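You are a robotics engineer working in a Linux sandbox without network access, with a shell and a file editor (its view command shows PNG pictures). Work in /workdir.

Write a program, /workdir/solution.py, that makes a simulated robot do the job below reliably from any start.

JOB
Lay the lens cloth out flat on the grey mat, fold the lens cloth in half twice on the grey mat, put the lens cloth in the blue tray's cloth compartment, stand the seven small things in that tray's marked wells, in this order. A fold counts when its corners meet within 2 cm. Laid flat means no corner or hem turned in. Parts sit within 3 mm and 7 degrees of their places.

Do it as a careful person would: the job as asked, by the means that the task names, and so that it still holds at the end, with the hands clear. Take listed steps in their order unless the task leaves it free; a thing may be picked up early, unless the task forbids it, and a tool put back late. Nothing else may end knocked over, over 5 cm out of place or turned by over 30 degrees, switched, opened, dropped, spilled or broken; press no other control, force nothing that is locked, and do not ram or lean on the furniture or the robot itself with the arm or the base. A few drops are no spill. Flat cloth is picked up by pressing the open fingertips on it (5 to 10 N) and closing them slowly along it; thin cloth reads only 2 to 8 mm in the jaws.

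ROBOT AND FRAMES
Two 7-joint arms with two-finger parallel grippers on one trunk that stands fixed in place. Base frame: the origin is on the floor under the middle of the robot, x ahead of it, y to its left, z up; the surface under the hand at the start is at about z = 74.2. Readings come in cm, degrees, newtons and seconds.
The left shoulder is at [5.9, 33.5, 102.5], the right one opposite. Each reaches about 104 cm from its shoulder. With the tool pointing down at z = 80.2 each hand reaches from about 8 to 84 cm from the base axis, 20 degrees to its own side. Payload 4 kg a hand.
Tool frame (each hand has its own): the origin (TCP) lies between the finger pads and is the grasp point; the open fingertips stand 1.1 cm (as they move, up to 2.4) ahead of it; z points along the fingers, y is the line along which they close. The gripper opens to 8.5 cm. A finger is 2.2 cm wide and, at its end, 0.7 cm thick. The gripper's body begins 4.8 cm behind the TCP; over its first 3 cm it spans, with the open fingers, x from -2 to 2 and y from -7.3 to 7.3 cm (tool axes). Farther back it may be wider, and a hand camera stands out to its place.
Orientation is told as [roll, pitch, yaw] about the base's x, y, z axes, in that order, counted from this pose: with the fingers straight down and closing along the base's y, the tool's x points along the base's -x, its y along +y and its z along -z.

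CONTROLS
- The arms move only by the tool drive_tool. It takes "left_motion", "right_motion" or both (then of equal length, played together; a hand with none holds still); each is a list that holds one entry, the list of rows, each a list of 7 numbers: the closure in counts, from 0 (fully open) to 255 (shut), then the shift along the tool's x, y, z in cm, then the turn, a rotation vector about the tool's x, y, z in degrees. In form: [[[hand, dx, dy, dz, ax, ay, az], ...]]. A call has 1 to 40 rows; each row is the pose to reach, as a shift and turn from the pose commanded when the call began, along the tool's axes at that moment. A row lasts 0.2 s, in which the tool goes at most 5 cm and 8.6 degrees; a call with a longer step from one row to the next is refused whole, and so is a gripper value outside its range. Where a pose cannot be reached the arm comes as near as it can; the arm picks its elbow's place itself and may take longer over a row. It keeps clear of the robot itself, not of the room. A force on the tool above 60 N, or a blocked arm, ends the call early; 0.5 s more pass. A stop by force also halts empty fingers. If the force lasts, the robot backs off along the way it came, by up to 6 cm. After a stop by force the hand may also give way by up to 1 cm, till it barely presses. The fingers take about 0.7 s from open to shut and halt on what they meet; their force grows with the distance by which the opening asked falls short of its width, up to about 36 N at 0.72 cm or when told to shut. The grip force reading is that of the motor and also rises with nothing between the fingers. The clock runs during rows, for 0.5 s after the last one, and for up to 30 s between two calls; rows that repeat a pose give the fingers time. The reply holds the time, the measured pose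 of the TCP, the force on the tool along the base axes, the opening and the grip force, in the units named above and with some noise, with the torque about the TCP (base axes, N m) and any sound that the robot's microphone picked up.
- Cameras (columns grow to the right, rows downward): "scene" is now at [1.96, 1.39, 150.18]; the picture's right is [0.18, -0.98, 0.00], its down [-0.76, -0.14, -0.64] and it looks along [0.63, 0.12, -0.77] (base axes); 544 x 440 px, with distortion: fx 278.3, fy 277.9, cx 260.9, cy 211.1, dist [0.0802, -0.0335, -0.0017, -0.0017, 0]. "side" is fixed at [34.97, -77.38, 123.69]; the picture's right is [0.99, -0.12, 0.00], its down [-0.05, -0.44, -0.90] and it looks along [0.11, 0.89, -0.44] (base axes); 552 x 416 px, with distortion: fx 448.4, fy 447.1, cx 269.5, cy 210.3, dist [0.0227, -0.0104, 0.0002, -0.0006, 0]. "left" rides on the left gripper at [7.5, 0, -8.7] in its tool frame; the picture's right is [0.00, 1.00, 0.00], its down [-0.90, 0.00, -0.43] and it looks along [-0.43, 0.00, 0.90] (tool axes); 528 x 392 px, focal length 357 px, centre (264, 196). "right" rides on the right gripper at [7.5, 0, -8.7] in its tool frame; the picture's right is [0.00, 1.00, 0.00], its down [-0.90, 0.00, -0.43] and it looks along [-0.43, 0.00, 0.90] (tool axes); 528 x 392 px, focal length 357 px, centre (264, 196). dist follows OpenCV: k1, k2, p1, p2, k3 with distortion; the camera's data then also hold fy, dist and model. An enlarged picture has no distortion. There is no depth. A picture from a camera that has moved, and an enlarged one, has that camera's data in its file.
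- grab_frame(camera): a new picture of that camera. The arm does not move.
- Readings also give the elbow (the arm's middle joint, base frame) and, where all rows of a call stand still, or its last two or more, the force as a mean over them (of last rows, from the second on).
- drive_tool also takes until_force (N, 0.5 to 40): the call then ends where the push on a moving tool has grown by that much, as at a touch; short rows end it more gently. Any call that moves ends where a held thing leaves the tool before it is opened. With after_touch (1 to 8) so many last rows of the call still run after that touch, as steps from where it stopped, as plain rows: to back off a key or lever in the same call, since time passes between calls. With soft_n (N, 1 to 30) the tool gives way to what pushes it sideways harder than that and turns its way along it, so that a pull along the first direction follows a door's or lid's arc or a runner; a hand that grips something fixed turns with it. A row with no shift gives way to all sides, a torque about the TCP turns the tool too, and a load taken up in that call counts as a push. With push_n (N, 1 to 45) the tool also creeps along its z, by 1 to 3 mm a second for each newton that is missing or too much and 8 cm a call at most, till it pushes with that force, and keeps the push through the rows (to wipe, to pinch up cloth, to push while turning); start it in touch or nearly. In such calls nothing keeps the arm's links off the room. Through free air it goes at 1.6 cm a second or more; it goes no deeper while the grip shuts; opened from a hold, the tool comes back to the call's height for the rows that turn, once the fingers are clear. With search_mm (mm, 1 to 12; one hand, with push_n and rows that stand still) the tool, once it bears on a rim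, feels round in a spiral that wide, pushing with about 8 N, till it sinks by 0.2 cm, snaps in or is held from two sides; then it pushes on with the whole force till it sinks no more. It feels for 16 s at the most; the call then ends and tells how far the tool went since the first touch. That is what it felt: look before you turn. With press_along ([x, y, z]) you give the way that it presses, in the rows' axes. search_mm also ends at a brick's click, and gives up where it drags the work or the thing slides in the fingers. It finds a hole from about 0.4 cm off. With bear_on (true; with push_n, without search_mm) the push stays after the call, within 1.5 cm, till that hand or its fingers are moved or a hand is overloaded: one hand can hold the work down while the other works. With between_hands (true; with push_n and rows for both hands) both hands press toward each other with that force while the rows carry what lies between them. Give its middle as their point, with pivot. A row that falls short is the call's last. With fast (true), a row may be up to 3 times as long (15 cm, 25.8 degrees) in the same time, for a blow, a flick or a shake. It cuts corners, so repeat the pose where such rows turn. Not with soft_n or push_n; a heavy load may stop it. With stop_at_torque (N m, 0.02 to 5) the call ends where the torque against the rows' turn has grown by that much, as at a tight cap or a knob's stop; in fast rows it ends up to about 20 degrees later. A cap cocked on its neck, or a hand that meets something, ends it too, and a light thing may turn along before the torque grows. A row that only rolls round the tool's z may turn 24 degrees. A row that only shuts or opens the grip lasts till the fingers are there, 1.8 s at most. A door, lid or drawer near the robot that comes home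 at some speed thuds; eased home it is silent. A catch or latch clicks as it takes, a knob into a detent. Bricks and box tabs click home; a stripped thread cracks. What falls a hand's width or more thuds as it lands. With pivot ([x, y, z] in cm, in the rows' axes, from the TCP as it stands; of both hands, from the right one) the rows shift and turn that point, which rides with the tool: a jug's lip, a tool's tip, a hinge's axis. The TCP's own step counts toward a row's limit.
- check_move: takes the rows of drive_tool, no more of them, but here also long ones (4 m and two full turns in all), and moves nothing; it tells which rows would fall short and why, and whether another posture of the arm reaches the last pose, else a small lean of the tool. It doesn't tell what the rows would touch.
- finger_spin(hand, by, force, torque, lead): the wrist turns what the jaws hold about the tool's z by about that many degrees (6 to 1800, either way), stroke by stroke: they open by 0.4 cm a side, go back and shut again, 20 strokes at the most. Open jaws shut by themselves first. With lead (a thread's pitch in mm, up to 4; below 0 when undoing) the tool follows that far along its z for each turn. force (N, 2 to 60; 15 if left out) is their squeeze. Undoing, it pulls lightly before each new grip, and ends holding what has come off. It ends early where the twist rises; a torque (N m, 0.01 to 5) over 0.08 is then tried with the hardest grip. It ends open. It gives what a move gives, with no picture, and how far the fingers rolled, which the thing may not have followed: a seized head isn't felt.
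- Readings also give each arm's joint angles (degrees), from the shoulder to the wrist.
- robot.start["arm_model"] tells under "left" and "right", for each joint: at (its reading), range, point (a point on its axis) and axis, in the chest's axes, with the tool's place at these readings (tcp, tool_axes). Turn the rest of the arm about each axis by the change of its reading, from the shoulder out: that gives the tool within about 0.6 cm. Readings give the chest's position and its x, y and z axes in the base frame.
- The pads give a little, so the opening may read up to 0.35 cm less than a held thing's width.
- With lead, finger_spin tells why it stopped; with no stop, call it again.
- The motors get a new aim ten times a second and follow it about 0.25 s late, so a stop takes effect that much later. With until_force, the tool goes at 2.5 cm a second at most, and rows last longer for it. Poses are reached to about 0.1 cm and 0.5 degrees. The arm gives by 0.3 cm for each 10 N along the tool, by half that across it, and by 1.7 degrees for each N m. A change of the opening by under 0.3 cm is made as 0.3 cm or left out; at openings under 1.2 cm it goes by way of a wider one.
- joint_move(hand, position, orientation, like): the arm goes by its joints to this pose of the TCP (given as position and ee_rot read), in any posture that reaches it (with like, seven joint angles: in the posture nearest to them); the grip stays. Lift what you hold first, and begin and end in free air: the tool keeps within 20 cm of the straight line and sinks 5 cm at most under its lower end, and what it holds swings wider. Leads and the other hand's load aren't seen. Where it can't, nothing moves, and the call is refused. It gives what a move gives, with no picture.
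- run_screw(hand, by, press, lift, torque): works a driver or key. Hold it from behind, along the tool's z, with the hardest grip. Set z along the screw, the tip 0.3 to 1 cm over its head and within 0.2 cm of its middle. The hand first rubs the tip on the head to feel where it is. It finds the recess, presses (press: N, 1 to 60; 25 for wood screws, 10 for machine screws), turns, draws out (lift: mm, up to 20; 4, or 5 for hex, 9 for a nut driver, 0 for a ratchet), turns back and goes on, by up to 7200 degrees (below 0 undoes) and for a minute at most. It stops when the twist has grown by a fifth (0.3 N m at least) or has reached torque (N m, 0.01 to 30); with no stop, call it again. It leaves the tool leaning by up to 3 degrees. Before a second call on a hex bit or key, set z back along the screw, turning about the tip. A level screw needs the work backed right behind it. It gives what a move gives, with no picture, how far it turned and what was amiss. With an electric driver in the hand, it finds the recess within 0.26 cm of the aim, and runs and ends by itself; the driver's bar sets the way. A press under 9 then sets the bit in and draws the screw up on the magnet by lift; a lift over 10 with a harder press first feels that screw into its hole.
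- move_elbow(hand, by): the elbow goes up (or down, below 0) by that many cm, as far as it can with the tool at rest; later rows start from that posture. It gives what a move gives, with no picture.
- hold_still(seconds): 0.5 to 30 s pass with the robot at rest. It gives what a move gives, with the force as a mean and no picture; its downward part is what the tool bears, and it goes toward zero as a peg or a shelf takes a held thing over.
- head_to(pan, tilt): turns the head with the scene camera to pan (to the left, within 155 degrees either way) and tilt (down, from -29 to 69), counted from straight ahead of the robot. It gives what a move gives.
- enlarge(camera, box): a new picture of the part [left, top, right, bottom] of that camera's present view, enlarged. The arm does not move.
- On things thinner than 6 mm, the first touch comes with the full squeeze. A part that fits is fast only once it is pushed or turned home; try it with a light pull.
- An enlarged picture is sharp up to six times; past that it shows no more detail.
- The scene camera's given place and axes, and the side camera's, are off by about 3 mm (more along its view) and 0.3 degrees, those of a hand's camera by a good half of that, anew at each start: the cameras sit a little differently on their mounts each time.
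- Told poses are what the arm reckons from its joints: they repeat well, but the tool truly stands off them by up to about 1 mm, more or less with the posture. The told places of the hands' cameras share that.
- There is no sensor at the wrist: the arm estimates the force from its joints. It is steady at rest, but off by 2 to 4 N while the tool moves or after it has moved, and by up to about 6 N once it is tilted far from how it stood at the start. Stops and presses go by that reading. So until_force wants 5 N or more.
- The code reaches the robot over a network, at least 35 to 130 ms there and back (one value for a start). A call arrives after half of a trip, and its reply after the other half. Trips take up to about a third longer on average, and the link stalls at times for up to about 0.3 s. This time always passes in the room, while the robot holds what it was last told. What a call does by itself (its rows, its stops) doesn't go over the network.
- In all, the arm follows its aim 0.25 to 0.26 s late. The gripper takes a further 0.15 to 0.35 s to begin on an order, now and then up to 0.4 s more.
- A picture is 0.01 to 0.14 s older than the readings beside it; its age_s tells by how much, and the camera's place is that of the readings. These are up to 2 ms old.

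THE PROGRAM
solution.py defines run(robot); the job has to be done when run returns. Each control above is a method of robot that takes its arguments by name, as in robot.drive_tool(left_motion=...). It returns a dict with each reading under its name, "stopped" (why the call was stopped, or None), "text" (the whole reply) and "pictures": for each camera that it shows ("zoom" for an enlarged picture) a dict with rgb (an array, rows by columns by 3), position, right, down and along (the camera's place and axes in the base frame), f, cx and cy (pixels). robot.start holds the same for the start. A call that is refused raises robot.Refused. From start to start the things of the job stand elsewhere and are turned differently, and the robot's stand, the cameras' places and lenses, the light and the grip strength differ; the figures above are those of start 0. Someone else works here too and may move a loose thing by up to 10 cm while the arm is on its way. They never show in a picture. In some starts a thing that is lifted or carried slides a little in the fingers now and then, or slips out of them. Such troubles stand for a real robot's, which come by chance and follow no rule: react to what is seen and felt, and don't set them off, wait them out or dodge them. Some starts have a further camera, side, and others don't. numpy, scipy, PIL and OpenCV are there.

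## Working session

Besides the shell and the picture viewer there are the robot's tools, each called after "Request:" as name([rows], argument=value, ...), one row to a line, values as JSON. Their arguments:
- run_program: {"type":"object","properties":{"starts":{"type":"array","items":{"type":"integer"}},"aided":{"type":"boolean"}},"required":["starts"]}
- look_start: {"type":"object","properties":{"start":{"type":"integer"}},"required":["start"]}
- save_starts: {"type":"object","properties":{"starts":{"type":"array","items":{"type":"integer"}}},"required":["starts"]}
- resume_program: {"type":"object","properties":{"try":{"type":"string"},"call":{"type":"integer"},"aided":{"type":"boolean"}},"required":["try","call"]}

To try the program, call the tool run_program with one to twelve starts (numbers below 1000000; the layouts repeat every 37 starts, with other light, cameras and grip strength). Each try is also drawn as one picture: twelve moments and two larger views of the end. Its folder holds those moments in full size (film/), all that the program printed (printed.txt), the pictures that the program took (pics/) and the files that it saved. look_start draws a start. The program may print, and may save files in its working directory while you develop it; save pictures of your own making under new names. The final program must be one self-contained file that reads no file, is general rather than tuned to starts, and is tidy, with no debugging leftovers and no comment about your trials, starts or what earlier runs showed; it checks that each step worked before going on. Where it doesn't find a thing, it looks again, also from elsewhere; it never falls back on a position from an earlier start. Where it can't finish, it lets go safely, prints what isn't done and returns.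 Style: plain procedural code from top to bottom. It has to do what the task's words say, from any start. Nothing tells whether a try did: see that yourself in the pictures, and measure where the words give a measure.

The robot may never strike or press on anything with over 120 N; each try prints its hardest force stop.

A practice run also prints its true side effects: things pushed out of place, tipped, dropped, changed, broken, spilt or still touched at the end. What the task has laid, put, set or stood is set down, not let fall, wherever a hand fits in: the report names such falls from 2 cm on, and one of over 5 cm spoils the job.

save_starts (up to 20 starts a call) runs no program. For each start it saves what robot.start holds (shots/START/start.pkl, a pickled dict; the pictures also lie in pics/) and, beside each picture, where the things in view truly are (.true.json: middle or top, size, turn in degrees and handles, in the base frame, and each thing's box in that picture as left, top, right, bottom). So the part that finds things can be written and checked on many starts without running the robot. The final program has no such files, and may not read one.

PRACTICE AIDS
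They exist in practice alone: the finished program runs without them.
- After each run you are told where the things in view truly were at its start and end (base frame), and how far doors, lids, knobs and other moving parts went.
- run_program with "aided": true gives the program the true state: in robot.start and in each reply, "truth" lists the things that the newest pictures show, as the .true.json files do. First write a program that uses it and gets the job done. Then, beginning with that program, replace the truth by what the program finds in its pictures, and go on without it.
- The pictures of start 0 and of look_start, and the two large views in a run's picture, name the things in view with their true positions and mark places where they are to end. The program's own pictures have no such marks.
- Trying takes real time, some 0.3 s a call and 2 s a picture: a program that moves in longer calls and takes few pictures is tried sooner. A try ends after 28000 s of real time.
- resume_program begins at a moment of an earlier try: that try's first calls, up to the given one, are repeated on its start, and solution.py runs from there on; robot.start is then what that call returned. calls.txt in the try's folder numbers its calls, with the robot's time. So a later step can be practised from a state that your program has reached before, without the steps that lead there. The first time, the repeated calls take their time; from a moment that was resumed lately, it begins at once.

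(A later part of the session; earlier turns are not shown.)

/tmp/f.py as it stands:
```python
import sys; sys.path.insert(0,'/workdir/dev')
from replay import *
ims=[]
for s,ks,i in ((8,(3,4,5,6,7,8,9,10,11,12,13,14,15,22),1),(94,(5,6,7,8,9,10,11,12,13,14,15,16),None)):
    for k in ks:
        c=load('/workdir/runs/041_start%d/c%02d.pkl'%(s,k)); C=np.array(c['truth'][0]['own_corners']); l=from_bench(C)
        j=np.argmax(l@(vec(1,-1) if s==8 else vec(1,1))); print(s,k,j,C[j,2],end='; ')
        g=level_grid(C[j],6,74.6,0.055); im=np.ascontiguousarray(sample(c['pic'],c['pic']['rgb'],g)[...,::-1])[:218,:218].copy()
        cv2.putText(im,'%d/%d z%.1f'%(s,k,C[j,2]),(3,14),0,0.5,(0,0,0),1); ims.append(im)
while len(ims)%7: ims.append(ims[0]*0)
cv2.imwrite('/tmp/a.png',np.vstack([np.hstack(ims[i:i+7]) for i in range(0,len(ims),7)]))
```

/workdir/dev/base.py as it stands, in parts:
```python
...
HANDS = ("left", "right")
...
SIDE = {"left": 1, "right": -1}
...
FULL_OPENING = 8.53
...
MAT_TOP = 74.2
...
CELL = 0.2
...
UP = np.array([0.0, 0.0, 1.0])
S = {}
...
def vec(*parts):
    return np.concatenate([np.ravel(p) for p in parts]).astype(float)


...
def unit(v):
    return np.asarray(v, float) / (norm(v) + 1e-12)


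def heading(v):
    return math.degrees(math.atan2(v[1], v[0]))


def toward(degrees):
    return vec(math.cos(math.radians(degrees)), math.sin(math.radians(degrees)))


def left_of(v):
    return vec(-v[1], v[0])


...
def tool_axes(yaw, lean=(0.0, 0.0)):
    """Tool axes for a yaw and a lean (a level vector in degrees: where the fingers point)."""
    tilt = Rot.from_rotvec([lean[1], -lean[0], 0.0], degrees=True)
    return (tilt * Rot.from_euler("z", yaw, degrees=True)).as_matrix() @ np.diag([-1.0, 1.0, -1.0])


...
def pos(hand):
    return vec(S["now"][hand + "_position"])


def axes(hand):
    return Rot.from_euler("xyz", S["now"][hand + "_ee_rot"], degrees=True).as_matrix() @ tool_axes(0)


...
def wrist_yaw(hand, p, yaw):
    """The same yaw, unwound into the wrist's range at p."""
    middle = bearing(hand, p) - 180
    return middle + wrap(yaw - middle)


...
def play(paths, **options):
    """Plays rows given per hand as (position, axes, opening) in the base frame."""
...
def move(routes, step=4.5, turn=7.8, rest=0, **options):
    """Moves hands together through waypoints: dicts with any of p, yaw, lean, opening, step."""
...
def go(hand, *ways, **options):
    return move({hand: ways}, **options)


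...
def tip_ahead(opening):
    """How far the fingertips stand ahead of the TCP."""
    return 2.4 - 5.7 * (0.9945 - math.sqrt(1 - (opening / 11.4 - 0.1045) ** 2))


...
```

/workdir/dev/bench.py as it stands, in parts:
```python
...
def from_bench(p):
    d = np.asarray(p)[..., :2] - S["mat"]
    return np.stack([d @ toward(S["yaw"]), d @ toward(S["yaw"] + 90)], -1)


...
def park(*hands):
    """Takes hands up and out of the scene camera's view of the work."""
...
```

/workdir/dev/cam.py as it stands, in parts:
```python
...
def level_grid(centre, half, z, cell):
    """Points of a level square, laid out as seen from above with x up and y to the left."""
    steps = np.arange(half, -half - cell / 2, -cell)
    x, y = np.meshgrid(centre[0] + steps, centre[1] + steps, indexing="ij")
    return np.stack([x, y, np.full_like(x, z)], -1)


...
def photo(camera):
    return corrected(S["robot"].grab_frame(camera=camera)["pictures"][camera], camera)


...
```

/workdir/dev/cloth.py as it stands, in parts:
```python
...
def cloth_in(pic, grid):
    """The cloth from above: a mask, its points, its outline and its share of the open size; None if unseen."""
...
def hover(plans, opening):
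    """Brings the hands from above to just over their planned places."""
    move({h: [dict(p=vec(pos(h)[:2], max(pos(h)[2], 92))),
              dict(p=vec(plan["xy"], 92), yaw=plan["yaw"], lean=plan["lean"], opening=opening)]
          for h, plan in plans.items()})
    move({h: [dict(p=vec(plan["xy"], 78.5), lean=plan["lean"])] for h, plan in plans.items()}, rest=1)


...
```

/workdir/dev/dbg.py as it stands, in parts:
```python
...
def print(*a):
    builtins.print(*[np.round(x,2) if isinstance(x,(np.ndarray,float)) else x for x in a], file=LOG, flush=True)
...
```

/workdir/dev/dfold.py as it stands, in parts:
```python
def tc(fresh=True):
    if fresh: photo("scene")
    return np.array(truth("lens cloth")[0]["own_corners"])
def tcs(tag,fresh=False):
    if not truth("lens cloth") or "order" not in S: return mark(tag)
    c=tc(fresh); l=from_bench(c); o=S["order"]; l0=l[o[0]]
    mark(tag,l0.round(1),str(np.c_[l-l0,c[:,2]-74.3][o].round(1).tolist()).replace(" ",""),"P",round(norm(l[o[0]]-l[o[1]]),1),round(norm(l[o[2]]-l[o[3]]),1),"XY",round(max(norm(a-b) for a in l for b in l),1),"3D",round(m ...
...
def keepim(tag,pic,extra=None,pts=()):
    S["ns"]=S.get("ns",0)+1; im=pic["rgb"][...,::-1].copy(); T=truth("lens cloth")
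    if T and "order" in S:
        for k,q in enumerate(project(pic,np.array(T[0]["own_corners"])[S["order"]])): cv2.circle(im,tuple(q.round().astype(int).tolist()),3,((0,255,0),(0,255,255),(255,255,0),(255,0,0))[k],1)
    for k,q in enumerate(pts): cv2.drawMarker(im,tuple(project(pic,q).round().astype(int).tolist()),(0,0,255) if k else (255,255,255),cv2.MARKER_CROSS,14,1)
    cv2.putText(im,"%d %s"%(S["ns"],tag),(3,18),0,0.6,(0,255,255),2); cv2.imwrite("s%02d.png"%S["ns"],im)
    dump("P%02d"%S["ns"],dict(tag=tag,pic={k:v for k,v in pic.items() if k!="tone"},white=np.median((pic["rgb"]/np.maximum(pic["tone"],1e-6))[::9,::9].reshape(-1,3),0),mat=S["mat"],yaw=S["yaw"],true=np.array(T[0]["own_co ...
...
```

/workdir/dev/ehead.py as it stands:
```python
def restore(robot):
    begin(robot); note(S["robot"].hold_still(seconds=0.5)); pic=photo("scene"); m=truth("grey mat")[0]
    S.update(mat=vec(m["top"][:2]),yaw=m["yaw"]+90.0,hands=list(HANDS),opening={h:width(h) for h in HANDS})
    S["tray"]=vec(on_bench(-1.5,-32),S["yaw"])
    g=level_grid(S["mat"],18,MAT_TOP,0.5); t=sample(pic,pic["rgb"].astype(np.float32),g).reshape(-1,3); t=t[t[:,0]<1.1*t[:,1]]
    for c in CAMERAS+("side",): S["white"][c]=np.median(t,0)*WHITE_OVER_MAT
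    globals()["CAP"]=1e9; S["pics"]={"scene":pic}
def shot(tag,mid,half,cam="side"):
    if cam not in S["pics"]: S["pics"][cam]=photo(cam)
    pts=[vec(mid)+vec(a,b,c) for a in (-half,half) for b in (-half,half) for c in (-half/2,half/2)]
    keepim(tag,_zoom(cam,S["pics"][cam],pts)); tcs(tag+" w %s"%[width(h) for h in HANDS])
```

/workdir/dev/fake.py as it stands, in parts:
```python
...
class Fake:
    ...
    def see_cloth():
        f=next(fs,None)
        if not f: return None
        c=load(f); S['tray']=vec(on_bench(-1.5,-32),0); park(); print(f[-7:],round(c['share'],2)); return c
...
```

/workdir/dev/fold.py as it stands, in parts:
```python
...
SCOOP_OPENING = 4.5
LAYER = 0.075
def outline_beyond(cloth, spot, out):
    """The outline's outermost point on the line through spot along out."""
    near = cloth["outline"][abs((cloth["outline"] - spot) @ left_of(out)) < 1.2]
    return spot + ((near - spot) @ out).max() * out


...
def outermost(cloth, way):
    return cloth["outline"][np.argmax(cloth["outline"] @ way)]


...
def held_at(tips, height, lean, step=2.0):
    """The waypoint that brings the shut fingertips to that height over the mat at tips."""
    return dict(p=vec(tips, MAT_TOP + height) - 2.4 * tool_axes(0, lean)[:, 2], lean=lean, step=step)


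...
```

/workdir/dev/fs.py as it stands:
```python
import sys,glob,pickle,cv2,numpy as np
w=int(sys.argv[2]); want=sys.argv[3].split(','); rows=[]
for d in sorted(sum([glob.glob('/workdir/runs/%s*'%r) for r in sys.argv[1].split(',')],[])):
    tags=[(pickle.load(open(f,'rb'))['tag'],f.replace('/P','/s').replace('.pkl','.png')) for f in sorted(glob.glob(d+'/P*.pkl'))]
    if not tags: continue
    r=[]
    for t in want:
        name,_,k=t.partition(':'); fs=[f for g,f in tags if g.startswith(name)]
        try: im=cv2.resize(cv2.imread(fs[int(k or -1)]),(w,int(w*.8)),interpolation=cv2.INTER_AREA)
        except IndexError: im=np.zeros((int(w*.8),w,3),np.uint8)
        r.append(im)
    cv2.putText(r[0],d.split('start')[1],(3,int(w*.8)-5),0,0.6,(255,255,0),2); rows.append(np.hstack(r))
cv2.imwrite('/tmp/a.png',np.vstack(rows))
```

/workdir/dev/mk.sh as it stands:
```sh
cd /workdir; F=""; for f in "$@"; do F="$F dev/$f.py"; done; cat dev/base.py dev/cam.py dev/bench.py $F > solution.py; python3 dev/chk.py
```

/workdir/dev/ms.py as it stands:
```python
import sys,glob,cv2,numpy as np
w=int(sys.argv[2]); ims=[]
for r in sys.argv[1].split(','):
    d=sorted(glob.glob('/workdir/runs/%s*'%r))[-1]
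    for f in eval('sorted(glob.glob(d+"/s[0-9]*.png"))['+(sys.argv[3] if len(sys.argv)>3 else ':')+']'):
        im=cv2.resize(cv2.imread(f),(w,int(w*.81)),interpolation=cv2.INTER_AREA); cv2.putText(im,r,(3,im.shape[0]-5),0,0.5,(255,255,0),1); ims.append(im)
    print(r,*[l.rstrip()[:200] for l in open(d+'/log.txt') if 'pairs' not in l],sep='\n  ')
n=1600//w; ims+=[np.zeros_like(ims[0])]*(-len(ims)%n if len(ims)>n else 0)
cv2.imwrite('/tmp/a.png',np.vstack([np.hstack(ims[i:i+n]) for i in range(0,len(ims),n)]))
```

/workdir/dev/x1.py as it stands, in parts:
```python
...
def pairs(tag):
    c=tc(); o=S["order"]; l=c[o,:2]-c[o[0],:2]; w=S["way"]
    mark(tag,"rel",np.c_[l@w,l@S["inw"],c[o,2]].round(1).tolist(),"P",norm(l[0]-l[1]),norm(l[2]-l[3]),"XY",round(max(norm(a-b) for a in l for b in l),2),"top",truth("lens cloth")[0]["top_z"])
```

```bash
cd /workdir; cat dev/ehead.py; cat dev/e51.py; cat dev/l.sh; cat dev/chk.py
```

```text
def restore(robot):
    begin(robot); note(S["robot"].hold_still(seconds=0.5)); pic=photo("scene"); m=truth("grey mat")[0]
    S.update(mat=vec(m["top"][:2]),yaw=m["yaw"]+90.0,hands=list(HANDS),opening={h:width(h) for h in HANDS})
    S["tray"]=vec(on_bench(-1.5,-32),S["yaw"])
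    g=level_grid(S["mat"],18,MAT_TOP,0.5); t=sample(pic,pic["rgb"].astype(np.float32),g).reshape(-1,3); t=t[t[:,0]<1.1*t[:,1]]
    for c in CAMERAS+("side",): S["white"][c]=np.median(t,0)*WHITE_OVER_MAT
    globals()["CAP"]=1e9; S["pics"]={"scene":pic}
def shot(tag,mid,half,cam="side"):
    if cam not in S["pics"]: S["pics"][cam]=photo(cam)
    pts=[vec(mid)+vec(a,b,c) for a in (-half,half) for b in (-half,half) for c in (-half/2,half/2)]
    keepim(tag,_zoom(cam,S["pics"][cam],pts)); tcs(tag+" w %s"%[width(h) for h in HANDS])
SCOOP_OPENING=4.5
UPPER_FLAP=9.0
def look(tag,pts=None):
    M=vec(pos("right")[:2],76)
    if pts is not None:
        print("     seen",from_bench(pts).round(1).tolist(),"hands",[from_bench(pos(h)).round(1).tolist() for h in HANDS]); keepim(tag,S["z"],None,[vec(q,74.4) for q in pts]); keepim(tag+" hand",photo("right"))
    print("      hand",from_bench(pos("right")).round(1))
    shot(tag,M+vec(3,0,0),11 if tag not in("hung",) else 18)
def scoop(hand, edge, inward, yaw, layers):
    """Pins the cloth with one finger while the other sweeps its edge up against it, so that all layers are held."""
    def tilt(gap):
        return (math.degrees(0.075 * layers / (max(gap, 1.5) + 0.7)) + 0.5) * inward

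    xy = edge + (SCOOP_OPENING / 2 - 0.5) * inward
    hover({hand: dict(xy=xy, yaw=yaw, lean=tilt(SCOOP_OPENING))}, SCOOP_OPENING)
    go(hand, dict(p=vec(xy, MAT_TOP + 0.075 * layers + 0.15 + tip_ahead(SCOOP_OPENING)), step=1))
    gaps = vec([SCOOP_OPENING] * 4, np.linspace(SCOOP_OPENING, 1.5, 9), 1.5, 0.5, 0.5)
    play({hand: [(pos(hand) + vec((SCOOP_OPENING - g) / 2 * inward - 2.4 * np.radians(tilt(g) - tilt(SCOOP_OPENING)), 0),
                  tool_axes(yaw, tilt(g)), g * (g > 1)) for g in gaps]}, push_n=8)
    return pos(hand)[:2] + 2.4 * axes(hand)[:2, 2]


def held_at(tips, height, lean):
    """The waypoint that brings the shut fingertips to that height over the mat at tips."""
    return dict(p=vec(tips, MAT_TOP + height) - 2.4 * tool_axes(0, lean)[:, 2], lean=lean, step=2)


def open_corners(middle, ahead):
    """The near and the far corner on the cloth's left, as the head sees them, or None."""
    grid = level_grid(middle, 14, MAT_TOP + 0.2, CELL)
    cloth = cloth_in(zoom("scene", S["scene"], grid[::140, ::140]), grid)
    return cloth and np.array([outermost(cloth, 1.5 * left_of(ahead) + sign * ahead) for sign in (-1, 1)])


def fold_again(cloth, pairs):
    """Lifts the doubled cloth by its hems and its fold, lays its right half down turned over and its left half on that."""
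    ahead = left_of(unit(pairs["right"] - pairs["left"]))
    left = left_of(ahead)
    line = np.mean([outline_beyond(cloth, pairs[h] + 4 * ahead, SIDE[h] * left) for h in HANDS], axis=0) + 3.5 * left
    edges = [outline_beyond(cloth, line, sign * ahead) for sign in (-1, 1)]
    near, far = "right", "left"
    leans, tips = {near: 25 * ahead, far: -22 * ahead}, {}
    tips[near] = scoop(near, edges[0], ahead, wrist_yaw(near, edges[0], heading(ahead) - 90), 2)
    go(near, held_at(tips[near], 1.2, 33 * ahead), rest=1)
    tips[far] = scoop(far, edges[1], -ahead, wrist_yaw(far, edges[1], heading(ahead) - 90), 2)

    def carry(*stops, **options):
        move({h: [held_at(tips[h] + shift, height, leans[h] + roll * left) for shift, height, roll in stops] for h in HANDS},
             **options)

    end = (7.5 - 11.4 - (line - S["mat"]) @ left) * left
    carry((0, 5, 0), (0, 18, 0), (end + 19 * left, 18, 0), rest=3); look("hung")
    if len(holding(HANDS)) < 2:
        return let_go(HANDS)
    carry((end + 16 * left, 14.3, 0), (end + 7.5 * left, 7.4, 8)); look("lower")
    carry((end + 3 * left, 3.3, 10), (end, 1.3, 10)); look("laid")
    move({h: [dict(opening=3.0)] for h in HANDS}, rest=3)
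    move({h: [dict(p=pos(h) - 5 * axes(h)[:, 2], step=1.5), dict(p=pos(h) - 5 * axes(h)[:, 2] + 8 * UP)] for h in HANDS})


def carry_to_tray(cloth):
    """Takes the folded cloth by its last fold, trails it over the tray's wall and lays it in the compartment."""
    hand, (edge, out), way = "right", edge_of(cloth, (0, -1)), toward(S["tray"][2] - 90)
    edge = outline_beyond(cloth, edge - 1.5 * left_of(out), out)
    yaw = min((wrist_yaw(hand, edge, heading(out) + quarter) for quarter in (0 + 90, -90)), key=lambda y: abs(swing(hand, edge, y)))
    tips = scoop(hand, edge, -out, yaw, 4); look("scoop")
    yaw += wrap(heading(way) - heading(out))
    go(hand, held_at(tips + 2 * out, 3.5, -10 * out), rest=1)
    if not holding([hand]):
        return let_go([hand])
    goal = in_tray(*COMPARTMENT) - 1.0 * left_of(way)
    path = ((-15, 6.5, 10), (-7, 6.5, 10), (-1, 4, 10), (3, 1.5, 7), (4.2, 0.55, 5))
    go(hand, *[{**held_at(goal + s * way, height, -lean * way), "yaw": yaw, "step": 1.5} for s, height, lean in path], turn=5); look("in")
    play({hand: [(pos(hand) + vec(g / 2 * way, 0), axes(hand), g) for g in (1.5, 2.5, 3.5, 4.5, 4.5, 4.5, 4.5)]}); look("open")
    go(hand, dict(p=pos(hand) + 4 * UP, step=1.5), dict(p=pos(hand) + 12 * UP))
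def run(robot):
    restore(robot); c=tc(False); l=from_bench(c); S["order"]=list(np.argsort(l[:,1])[[1,0,3,2]])
    cloth=see_cloth(); c=tc(False)[S["order"]][:,:2]; tcs("start")
    fold_again(cloth,dict(right=c[:2].mean(0),left=c[2:].mean(0)))
    cloth=see_cloth(); keepim("fold2",cloth["pic"]); shot("fold2",vec(cloth["middle"],76),11)
    carry_to_tray(cloth)
    cloth=see_cloth(); keepim("tray",cloth["pic"]); tcs("tray")
d=$(ls -d /workdir/runs/* | tail -${1:-1}); for x in $d; do echo $x; grep -v " see " $x/log.txt | sed -E 's/ t=[0-9]+ rt=/ /; s/ 3D [0-9.]+//; s/ P [0-9.]+ [0-9.]+//' | cut -c1-200; cat $x/printed.txt | tail -5; done; python3 /workdir/dev/ms.py $(basename $x) ${2:-400} > /dev/null
import sys,ast,builtins,symtable
src=open('/workdir/solution.py').read()
top=symtable.symtable(src,'s','exec')
defined={s.get_name() for s in top.get_symbols() if s.is_assigned() or s.is_imported() or s.is_namespace()}|set(dir(builtins))
used=set()
def walk(t):
    for s in t.get_symbols():
        if s.is_referenced() and (s.is_global() or t is top):
            used.add(s.get_name())
            if s.get_name() not in defined: print('UNDEFINED',s.get_name(),'in',t.get_name())
    for c in t.get_children(): walk(c)
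walk(top)
if len(sys.argv)>1: print('unused',sorted(defined-used-set(dir(builtins))))
print('lines',src.count('\n'))
```

```bash
cd /workdir; cat > dev/e52.py <<'E'
INSET=1.0; ROLL=35
def look(tag,half=9):
    M=vec((pos("right")[:2]+pos("left")[:2])/2,77)
    shot(tag,M,half); shot(tag,M,half,"scene"); keepim(tag+" hand",photo("right"))
def fold_again(cloth, pairs):
    ahead = left_of(unit(pairs["right"] - pairs["left"]))
    left = left_of(ahead)
    near, far = "right", "left"
    sides = {h: outline_beyond(cloth, pairs[h] + 12 * ahead, SIDE[h] * left) - INSET * SIDE[h] * left for h in HANDS}
    creases = {h: outline_beyond(cloth, sides[h] - 0.5*SIDE[h]*left, ahead) + 0.5*SIDE[h]*left for h in HANDS}
    hems = {h: pairs[h] - INSET * SIDE[h] * left for h in HANDS}
    print("   mat",S["mat"],S["yaw"],"hems",[from_bench(p) for p in hems.values()],"creases",[from_bench(p) for p in creases.values()])
    leans, tips = {near: 25 * ahead, far: -22 * ahead}, {}
    yaw=heading(ahead)+90
    tips[near] = scoop(near, hems["right"], ahead, 2, yaw); shot("scoop",vec(tips[near],76),6)
    go(near, held_at(tips[near], 1.2, 33 * ahead), rest=1)
    tips[far] = scoop(far, creases["right"], -ahead, 2, yaw)
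    shifts={near:hems["left"]-hems["right"],far:creases["left"]-creases["right"]}
    def carry(*stops, **options):
        move({h: [held_at(tips[h] + t*shifts[h], height, leans[h] - roll * left) for t, height, roll in stops] for h in HANDS}, **options)
    carry((0.04,3,0),(0.25,8.5,0),(0.5,12,5),rest=1); shot("top",vec(tips[near]+shifts[near]/2+4*ahead,80),14)
    carry((0.75,8.5,20),(0.95,3.5,ROLL),(1.0,1.6,ROLL),rest=1); look("laid")
    move({h: [dict(opening=4.0)] for h in HANDS}, rest=3); look("open")
    move({h: [dict(p=pos(h) - 5 * axes(h)[:, 2], step=1.5), dict(p=pos(h) - 5 * axes(h)[:, 2] + 8 * UP)] for h in HANDS})
def scoop(hand, edge, inward, layers, yaw):
    def tilt(gap):
        return (math.degrees(LAYER * layers / (max(gap, 1.5) + 0.7)) + 0.5) * inward
    xy = edge + (SCOOP_OPENING / 2 - 0.5) * inward
    yaw = wrist_yaw(hand, xy, yaw)
    hover({hand: dict(xy=xy, yaw=yaw, lean=tilt(SCOOP_OPENING))}, SCOOP_OPENING)
    go(hand, dict(p=vec(xy, MAT_TOP + LAYER * layers + 0.15 + tip_ahead(SCOOP_OPENING)), step=1))
    gaps = vec([SCOOP_OPENING] * 4, np.linspace(SCOOP_OPENING, 1.5, 9), 1.5, 0.5, 0.5)
    play({hand: [(pos(hand) + vec((SCOOP_OPENING - g) / 2 * inward - 2.4 * np.radians(tilt(g) - tilt(SCOOP_OPENING)), 0),
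                  tool_axes(yaw, tilt(g)), g * (g > 1)) for g in gaps]}, push_n=8)
    return pos(hand)[:2] + 2.4 * axes(hand)[:2, 2]
def start(robot):
    restore(robot); c=tc(False); l=from_bench(c); o=np.argsort(l[:,1]); S["order"]=list(o[[2,3,1,0]])
    cloth=see_cloth(); c=tc(False)[S["order"]][:,:2]; tcs("start"); keepim("start",cloth["pic"])
    return cloth,dict(left=c[:2].mean(0),right=c[2:].mean(0))
def run(robot):
    fold_again(*start(robot))
    cloth=see_cloth(); keepim("fold2",cloth["pic"]); shot("fold2",vec(cloth["middle"],76),11)
E
sh dev/mk.sh see things cloth fold main dbg dcloth dfold ehead e52
```

```text
lines 1851
```

Request:
resume_program(try="066_start40", call=124, aided=true)

```text
start 40: the program ran to its end; ended at 314 s after 34 calls; force stops 0; side effects: none; picture: runs/076_start40/film.png
truly, at the start (base frame, cm): lens cloth middle [67.0, 28.2, 75.9], its own corners [[61.4, 36.9, 74.1], [68.5, 30.5, 74.1], [72.9, 15.4, 74.1], [63.7, 25.0, 76.2]], 20% lying open; grey mat top [51.5, -5.5, 74.2], turned -90.0 degrees; blue tray's cloth compartment top [44.8, -37.5, 74.4], turned -90.0 degrees; air blower middle [49.9, 32.1, 79.2], turned -85.0 degrees; lens fluid bottle middle [42.6, 27.9, 78.6], turned -23.0 degrees; swab tube middle [37.2, 18.6, 78.5], turned -102.0 degrees; pen torch middle [35.2, 23.0, 78.1], turned -118.0 degrees; lens brush middle [44.2, 23.0, 78.4], turned -74.0 degrees; cover glass box middle [48.1, 17.1, 76.5], turned -14.0 degrees; cover glass box middle [37.0, 38.6, 76.5], turned 97.0 degrees
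truly, at the end (base frame, cm): lens cloth middle [45.0, 6.3, 75.2], its own corners [[39.7, 8.8, 77.1], [40.7, 8.6, 75.5], [38.4, 10.3, 74.3], [38.0, 9.9, 74.3]], 21% lying open; grey mat top [51.5, -5.5, 74.2], turned -90.0 degrees; blue tray's cloth compartment top [44.8, -37.5, 74.4], turned -90.0 degrees; air blower middle [49.9, 32.1, 79.2], turned -85.0 degrees; lens fluid bottle middle [42.7, 28.0, 78.6], turned -23.0 degrees; swab tube middle [37.2, 22.7, 75.3], turned 175.0 degrees; pen torch middle [35.1, 23.0, 78.1], turned -118.0 degrees; lens brush middle [44.2, 23.0, 78.4], turned -74.0 degrees; cover glass box middle [48.1, 17.1, 76.5], turned -14.0 degrees; cover glass box middle [37.0, 38.6, 76.5], turned 97.0 degrees; lens care tray middle [50.0, -37.5, 75.7], turned -90.0 degrees
```

```bash
cd /workdir; sh dev/l.sh 1 400
```

```text
/workdir/runs/076_start40
   settle right
#7 9 start [-13.4  15.4] [[0.0,0.0,0.0],[0.4,0.7,0.0],[0.1,-28.8,0.0],[0.3,-29.7,0.0]] XY 30.4 top 76.7
   mat [51.5 -5.5] 0.0 hems [array([-13.2 ,  14.75]), array([-13.2 , -12.85])] creases [array([ 0.8, 15.2]), array([  1.4, -12.6])]
#13 36 scoop w [2.96, 0.68] [-13.6  15.1] [[0.0,0.0,0.0],[0.5,0.8,0.0],[3.8,-28.4,-0.1],[3.8,-29.3,0.3]] XY 30.3 top 76.8
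#20 121 top w [1.08, 0.32] [-13.5  15.1] [[0.0,0.0,0.0],[0.4,0.7,0.0],[4.0,-14.5,11.7],[3.8,-15.4,12.1]] XY 16.5 top 87.5
#22 145 laid w [1.08, 0.32] [-13.5  15.4] [[0.0,0.0,0.0],[0.4,0.4,-0.1],[3.9,-1.1,1.7],[3.6,-1.7,2.4]] XY 4.1 top 78.8
#23 147 laid w [1.08, 0.32] [-13.5  15.4] [[0.0,0.0,0.0],[0.4,0.4,-0.1],[3.9,-1.2,1.7],[3.6,-1.7,2.4]] XY 4.1 top 78.8
#26 162 open w [3.95, 4.05] [-13.5  15.3] [[0.0,0.0,0.0],[0.4,0.5,-0.1],[3.0,-1.2,1.5],[2.9,-1.8,1.9]] XY 3.4 top 78.8
#27 164 open w [3.95, 4.05] [-13.5  15.3] [[0.0,0.0,0.0],[0.4,0.5,-0.1],[3.0,-1.2,1.5],[2.9,-1.8,1.9]] XY 3.4 top 78.8
   settle right
#34 184 fold2 w [3.95, 4.01] [-13.5  15.4] [[0.0,0.0,0.0],[0.4,0.4,0.0],[2.7,-1.3,1.2],[1.7,-1.1,2.8]] XY 3.0 top 78.8
```

View /tmp/a.png

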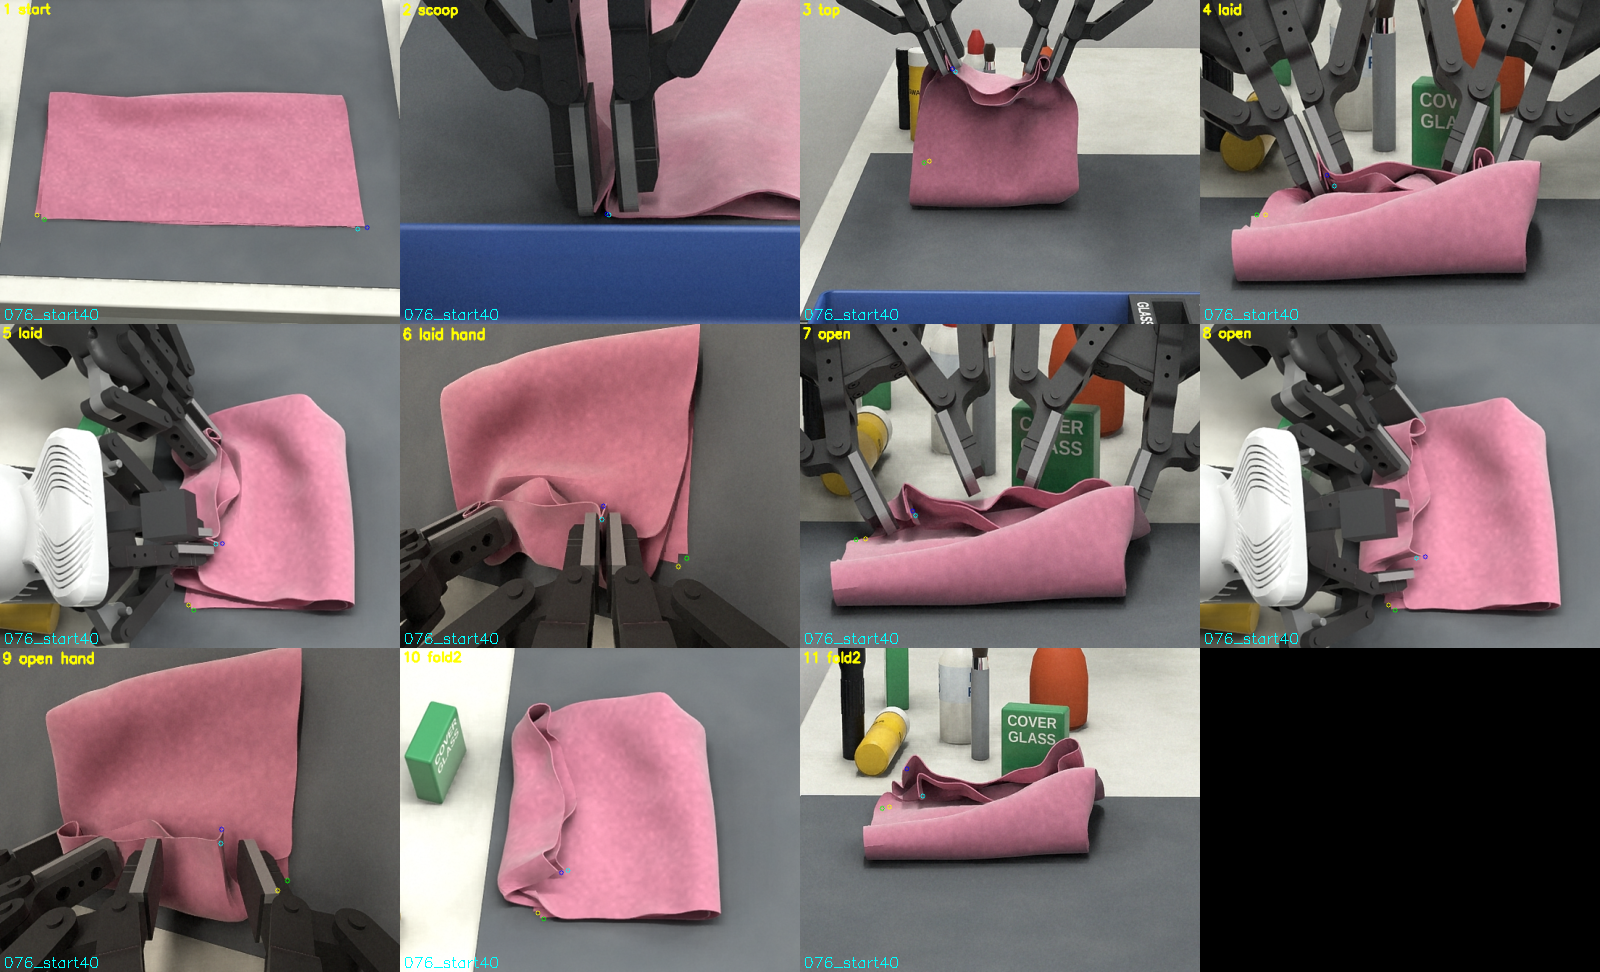

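```bash
cd /workdir; python3 - <<'E'
s=open('dev/e52.py').read()
s=s.replace('INSET=1.0; ROLL=35','INSET=0.7; ROLL=25; SHORT=4.3')
s=s.replace('shifts={near:hems["left"]-hems["right"],far:creases["left"]-creases["right"]}','shifts={near:hems["left"]-hems["right"]-SHORT*left,far:creases["left"]-creases["right"]-SHORT*left}')
s=s.replace('; shot("scoop",vec(tips[near],76),6)','')
s=s.replace('''    carry((0.04,3,0),(0.25,8.5,0),(0.5,12,5),rest=1); shot("top",vec(tips[near]+shifts[near]/2+4*ahead,80),14)
    carry((0.75,8.5,20),(0.95,3.5,ROLL),(1.0,1.6,ROLL),rest=1); look("laid")
    move({h: [dict(opening=4.0)] for h in HANDS}, rest=3); look("open")
''','''    carry((0.04,3,0),(0.28,8,0),(0.55,11,5),(0.8,8.5,17),(0.97,4,ROLL),(1.0,1.8,ROLL),rest=1); shot("laid",vec(tips[near]+shifts[near]+3*ahead,77),10,"scene")
    move({h: [dict(opening=3.5)] for h in HANDS}, rest=3)
''')
s=s.replace('''def scoop(hand''','''    park("left")
    goal=(hems["left"]+creases["left"])/2
    p=vec(goal-9*left,MAT_TOP+0.9+tip_ahead(FULL_OPENING))
    go(near,dict(p=p+8*UP,lean=(0,0),opening=FULL_OPENING),rest=2); shot("before",vec(goal-5*left,76),10); keepim("hand",photo(near))
    go(near,dict(p=p,step=2),dict(p=p+vec(6*left,0),step=1)); shot("sweep",vec(goal-5*left,76),10,"scene")
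    go(near,dict(p=p+vec(11*left,0),step=1),dict(p=p+vec(11*left,12)))
def scoop(hand''')
open('dev/e53.py','w').write(s)
E
sh dev/mk.sh see things cloth fold main dbg dcloth dfold ehead e53
```

```text
lines 1856
```

Request:
resume_program(try="066_start40", call=124, aided=true)

```text
start 40: the program ran to its end; ended at 325 s after 33 calls; force stops 0; side effects: none; picture: runs/077_start40/film.png
truly, at the start (base frame, cm): lens cloth middle [67.0, 28.2, 75.9], its own corners [[61.4, 36.9, 74.1], [68.5, 30.5, 74.1], [72.9, 15.4, 74.1], [63.7, 25.0, 76.2]], 20% lying open; grey mat top [51.5, -5.5, 74.2], turned -90.0 degrees; blue tray's cloth compartment top [44.8, -37.5, 74.4], turned -90.0 degrees; air blower middle [49.9, 32.1, 79.2], turned -85.0 degrees; lens fluid bottle middle [42.6, 27.9, 78.6], turned -23.0 degrees; swab tube middle [37.2, 18.6, 78.5], turned -102.0 degrees; pen torch middle [35.2, 23.0, 78.1], turned -118.0 degrees; lens brush middle [44.2, 23.0, 78.4], turned -74.0 degrees; cover glass box middle [48.1, 17.1, 76.5], turned -14.0 degrees; cover glass box middle [37.0, 38.6, 76.5], turned 97.0 degrees
truly, at the end (base frame, cm): lens cloth middle [45.6, 5.9, 74.9], its own corners [[41.0, 15.4, 75.5], [41.9, 14.5, 76.2], [38.4, 10.2, 74.3], [38.7, 10.8, 74.3]], 26% lying open; grey mat top [51.5, -5.5, 74.2], turned -90.0 degrees; blue tray's cloth compartment top [44.8, -37.5, 74.4], turned -90.0 degrees; air blower middle [49.9, 32.1, 79.2], turned -85.0 degrees; lens fluid bottle middle [42.6, 27.9, 78.6], turned -23.0 degrees; swab tube middle [37.2, 18.6, 78.5], turned -102.0 degrees; pen torch middle [35.2, 23.0, 78.1], turned -118.0 degrees; lens brush middle [44.2, 23.0, 78.4], turned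 -74.0 degrees; cover glass box middle [48.1, 17.1, 76.5], turned -14.0 degrees; cover glass box middle [37.0, 38.6, 76.5], turned 97.0 degrees; lens care tray middle [50.0, -37.5, 75.7], turned -90.0 degrees
```

```bash
cd /workdir; sh dev/l.sh 1 400
```

```text
/workdir/runs/077_start40
   settle right
#7 9 start [-13.4  15.4] [[0.0,0.0,0.0],[0.4,0.7,0.0],[0.1,-28.8,0.0],[0.3,-29.7,0.0]] XY 30.4 top 76.7
   mat [51.5 -5.5] 0.0 hems [array([-13.2 ,  15.05]), array([-13.2 , -13.15])] creases [array([ 0.8, 15.5]), array([  1.4, -12.9])]
#18 148 laid w [1.04, 0.32] [-13.5  15.5] [[0.0,0.0,0.1],[0.4,0.2,0.0],[3.9,-5.0,1.6],[3.6,-5.7,2.2]] XY 6.7 top 77.6
#24 183 before w [3.51, 8.51] [-12.9  16. ] [[0.0,0.0,0.0],[-0.2,-0.3,0.0],[3.3,-6.1,0.2],[2.8,-6.9,0.6]] XY 7.4 top 79.3
#27 199 sweep w [3.51, 8.51] [-12.9  16. ] [[0.0,0.0,0.0],[-0.2,-0.3,0.0],[3.5,-5.3,1.1],[2.5,-5.4,1.3]] XY 6.4 top 79.1
   settle right
#33 226 fold2 w [3.51, 8.51] [-12.8  16.3] [[0.0,0.0,0.0],[-0.3,-0.6,0.0],[3.2,3.7,1.9],[2.3,4.6,1.2]] XY 5.8 top 77.3
```

View /tmp/a.png

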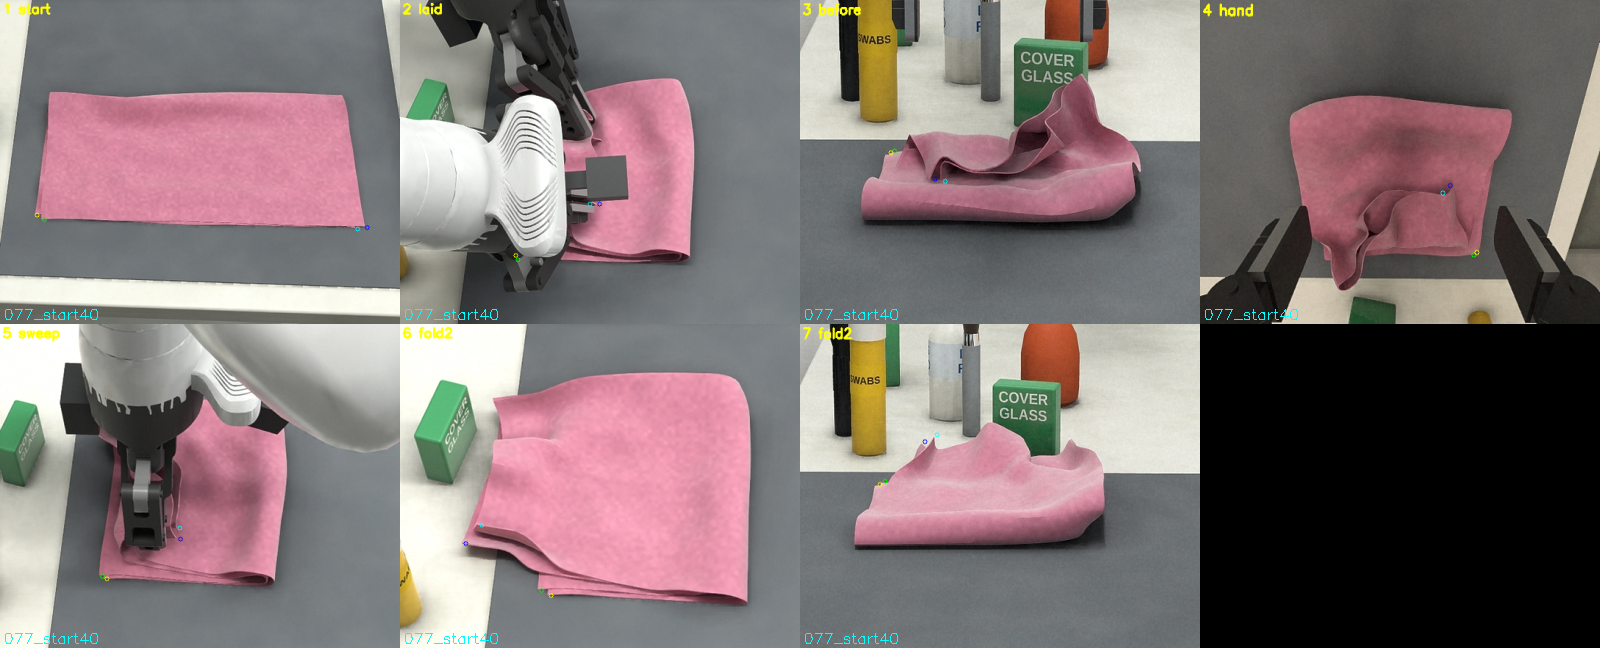

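```bash
cd /workdir; cat dev/lib.py; cat > dev/t_f2.py <<'E'
exec(open('dev/lib.py').read())
import glob,pickle
def load(f):
    P=pickle.load(open(f,'rb')); S.update(mat=P['mat'],yaw=P['yaw']); pic=dict(P['pic']); pic['tone']=(pic['rgb']/P['white']).astype(np.float32); P['pic']=pic; return P
for d in sorted(glob.glob('runs/069*')+glob.glob('runs/071*')):
    Ps=[load(f) for f in sorted(glob.glob(d+'/P*.pkl'))]
    for i,P in enumerate(Ps):
        if P['tag']=='squared':
            nxt=[Q for Q in Ps[i+1:] if Q['tag'] in('fold2','flat')]
            if not nxt or nxt[0]['tag']!='fold2': continue
            S.update(mat=P['mat'],yaw=P['yaw']); T=P['true'][:,:2]
            c=cloth_in(P['pic'],level_grid(T.mean(0)+7*toward(S['yaw']),20,MAT_TOP+.2,CELL))
            R,L=T[:2].mean(0),T[2:].mean(0); ahead=left_of(unit(R-L)); left=left_of(ahead); m=(R+L)/2
            sides=[np.mean([(outline_beyond(c,m+k*ahead,s*left)-m)@left for s in (1,-1)]) for k in (3,6,9,12)]
            ends=[(outermost(c,ahead+s*left)-m) for s in (1,-1)]
            pm=(sum(P['extra'].values())/2-m)@left if isinstance(P['extra'],dict) else 0
            Q=from_bench(nxt[0]['true']); dx=Q[2:].mean(0)-Q[:2].mean(0)
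            print(d[5:],'side mid',np.round(sides,1),'ends',np.round(sum(ends)/2@left,1),'depth',np.round([e@ahead for e in ends],1),'pm %.1f'%pm,'| dx,dy',dx.round(1),'PR',(Q[1]-Q[0]).round(1),'PL',(Q[3]-Q[2]).round(1))
E
python3 dev/t_f2.py; grep -E "SQUARED|hems|rake|slide|margin" runs/071_start393/log.txt | cut -c1-150 | head -20
```

```text
import os
for _f in ("base","cam","bench","see","things","cloth","fold","main"):
    _p=f"/workdir/dev/{_f}.py"
    if os.path.exists(_p): exec(compile(open(_p).read(),_p,"exec"))
071_start384 side mid [0.  0.1 0.2 0.2] ends 0.4 depth [14.5 14.8] pm -0.1 | dx,dy [-0.1  0.8] PR [-0.4 -0.7] PL [0.2 0.3]
071_start385 side mid [0.  0.1 0.2 0.4] ends 0.5 depth [13.6 15. ] pm -0.2 | dx,dy [-2.5  0.7] PR [ 0.6 -0.5] PL [0.1 0.1]
071_start386 side mid [-0.1 -0.  -0.   0. ] ends 0.2 depth [15.3 14.9] pm 0.1 | dx,dy [-0.7 -0. ] PR [ 0.8 -0.4] PL [ 0.3 -0.8]
071_start387 side mid [0.1 0.2 0.2 0.3] ends 0.2 depth [14.3 14.7] pm 0.1 | dx,dy [0.  0.3] PR [-0.5 -0.6] PL [ 2.4 -0.9]
071_start389 side mid [0.3 0.2 0.2 0.3] ends 0.5 depth [13.6 15. ] pm -0.1 | dx,dy [-1.8  0.7] PR [ 0.5 -0.5] PL [0.2 0.1]
071_start391 side mid [-0.1  0.   0.1  0.1] ends 0.1 depth [13.9 14.7] pm -0.2 | dx,dy [0.2 0.9] PR [ 0.  -0.5] PL [1.  0.4]
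071_start392 side mid [-0.   0.   0.1 -0. ] ends 0.1 depth [13.1 15.1] pm 0.0 | dx,dy [-1.7  1.2] PR [-0.6 -0.7] PL [ 0.  -0.4]
071_start393 side mid [0.2 0.2 0.3 0.3] ends 0.1 depth [14.6 14.6] pm 0.2 | dx,dy [-0.5  0.4] PR [ 1.3 -0.3] PL [0.7 0.2]
071_start393 side mid [0.2 0.2 0.3 0.4] ends 0.5 depth [13. 15.] pm 0.2 | dx,dy [-1.1  1.6] PR [ 2.1 -1.3] PL [-0.5 -0.2]
071_start394 side mid [-0.1  0.1  0.1  0.1] ends -0.1 depth [13.2 14.8] pm -0.1 | dx,dy [-2.3  1.1] PR [ 1.8 -0.9] PL [2.7 0.7]
071_start394 side mid [-0.  -0.1 -0.2 -0.2] ends -0.4 depth [15.2 14.8] pm -0.2 | dx,dy [0.3 0.8] PR [-0.2 -1. ] PL [0. 0.]
#135 t=285 rt=747 SQUARED [15.  29.8] [ -8.2 -16.1] [[0.0,0.0,0.0],[-0.1,0.1,0.1],[0.2,29.4,0.0],[-0.0,29.7,0.0]] P 0.1 0.4 XY 29.7 3D 29.7 top 74.9
   hems right [0. 0.]
   hems right [1.35 1.2 ]
#316 t=666 rt=1778 SQUARED [15.1 30. ] [ -7.4 -16.4] [[0.0,0.0,0.0],[0.0,0.0,0.2],[-0.7,29.9,0.1],[-0.8,29.8,0.2]] P 0.0 0.1 XY 29.9 3D 29.9 top 76.2
   hems right [0. 0.]
   hems right [1.05 1.29]
```

```bash
cd /workdir; python3 dev/fs.py 071 200 squared:0,hem,hung:1,fold2:0,whole:0,corner:3,tray:0,whole:-1; python3 - <<'E'
import glob,pickle
print([pickle.load(open(f,'rb'))['tag'] for f in sorted(glob.glob('/workdir/runs/071_start393/P*.pkl'))])
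E
```

```text
['flat', 'fold1', 'corner left', 'corner right', 'squared', 'hem [0. 0.]', 'hem [1.35 1.2 ]', 'fold2', 'whole', 'corner right', 'tray', 'whole', 'corner right', 'flat', 'fold1', 'corner left', 'corner right', 'corner right', 'corner left', 'squared', 'hem [0. 0.]', 'hem [1.05 1.29]', 'fold2', 'whole', 'corner right', 'tray', 'whole', 'corner right']
```

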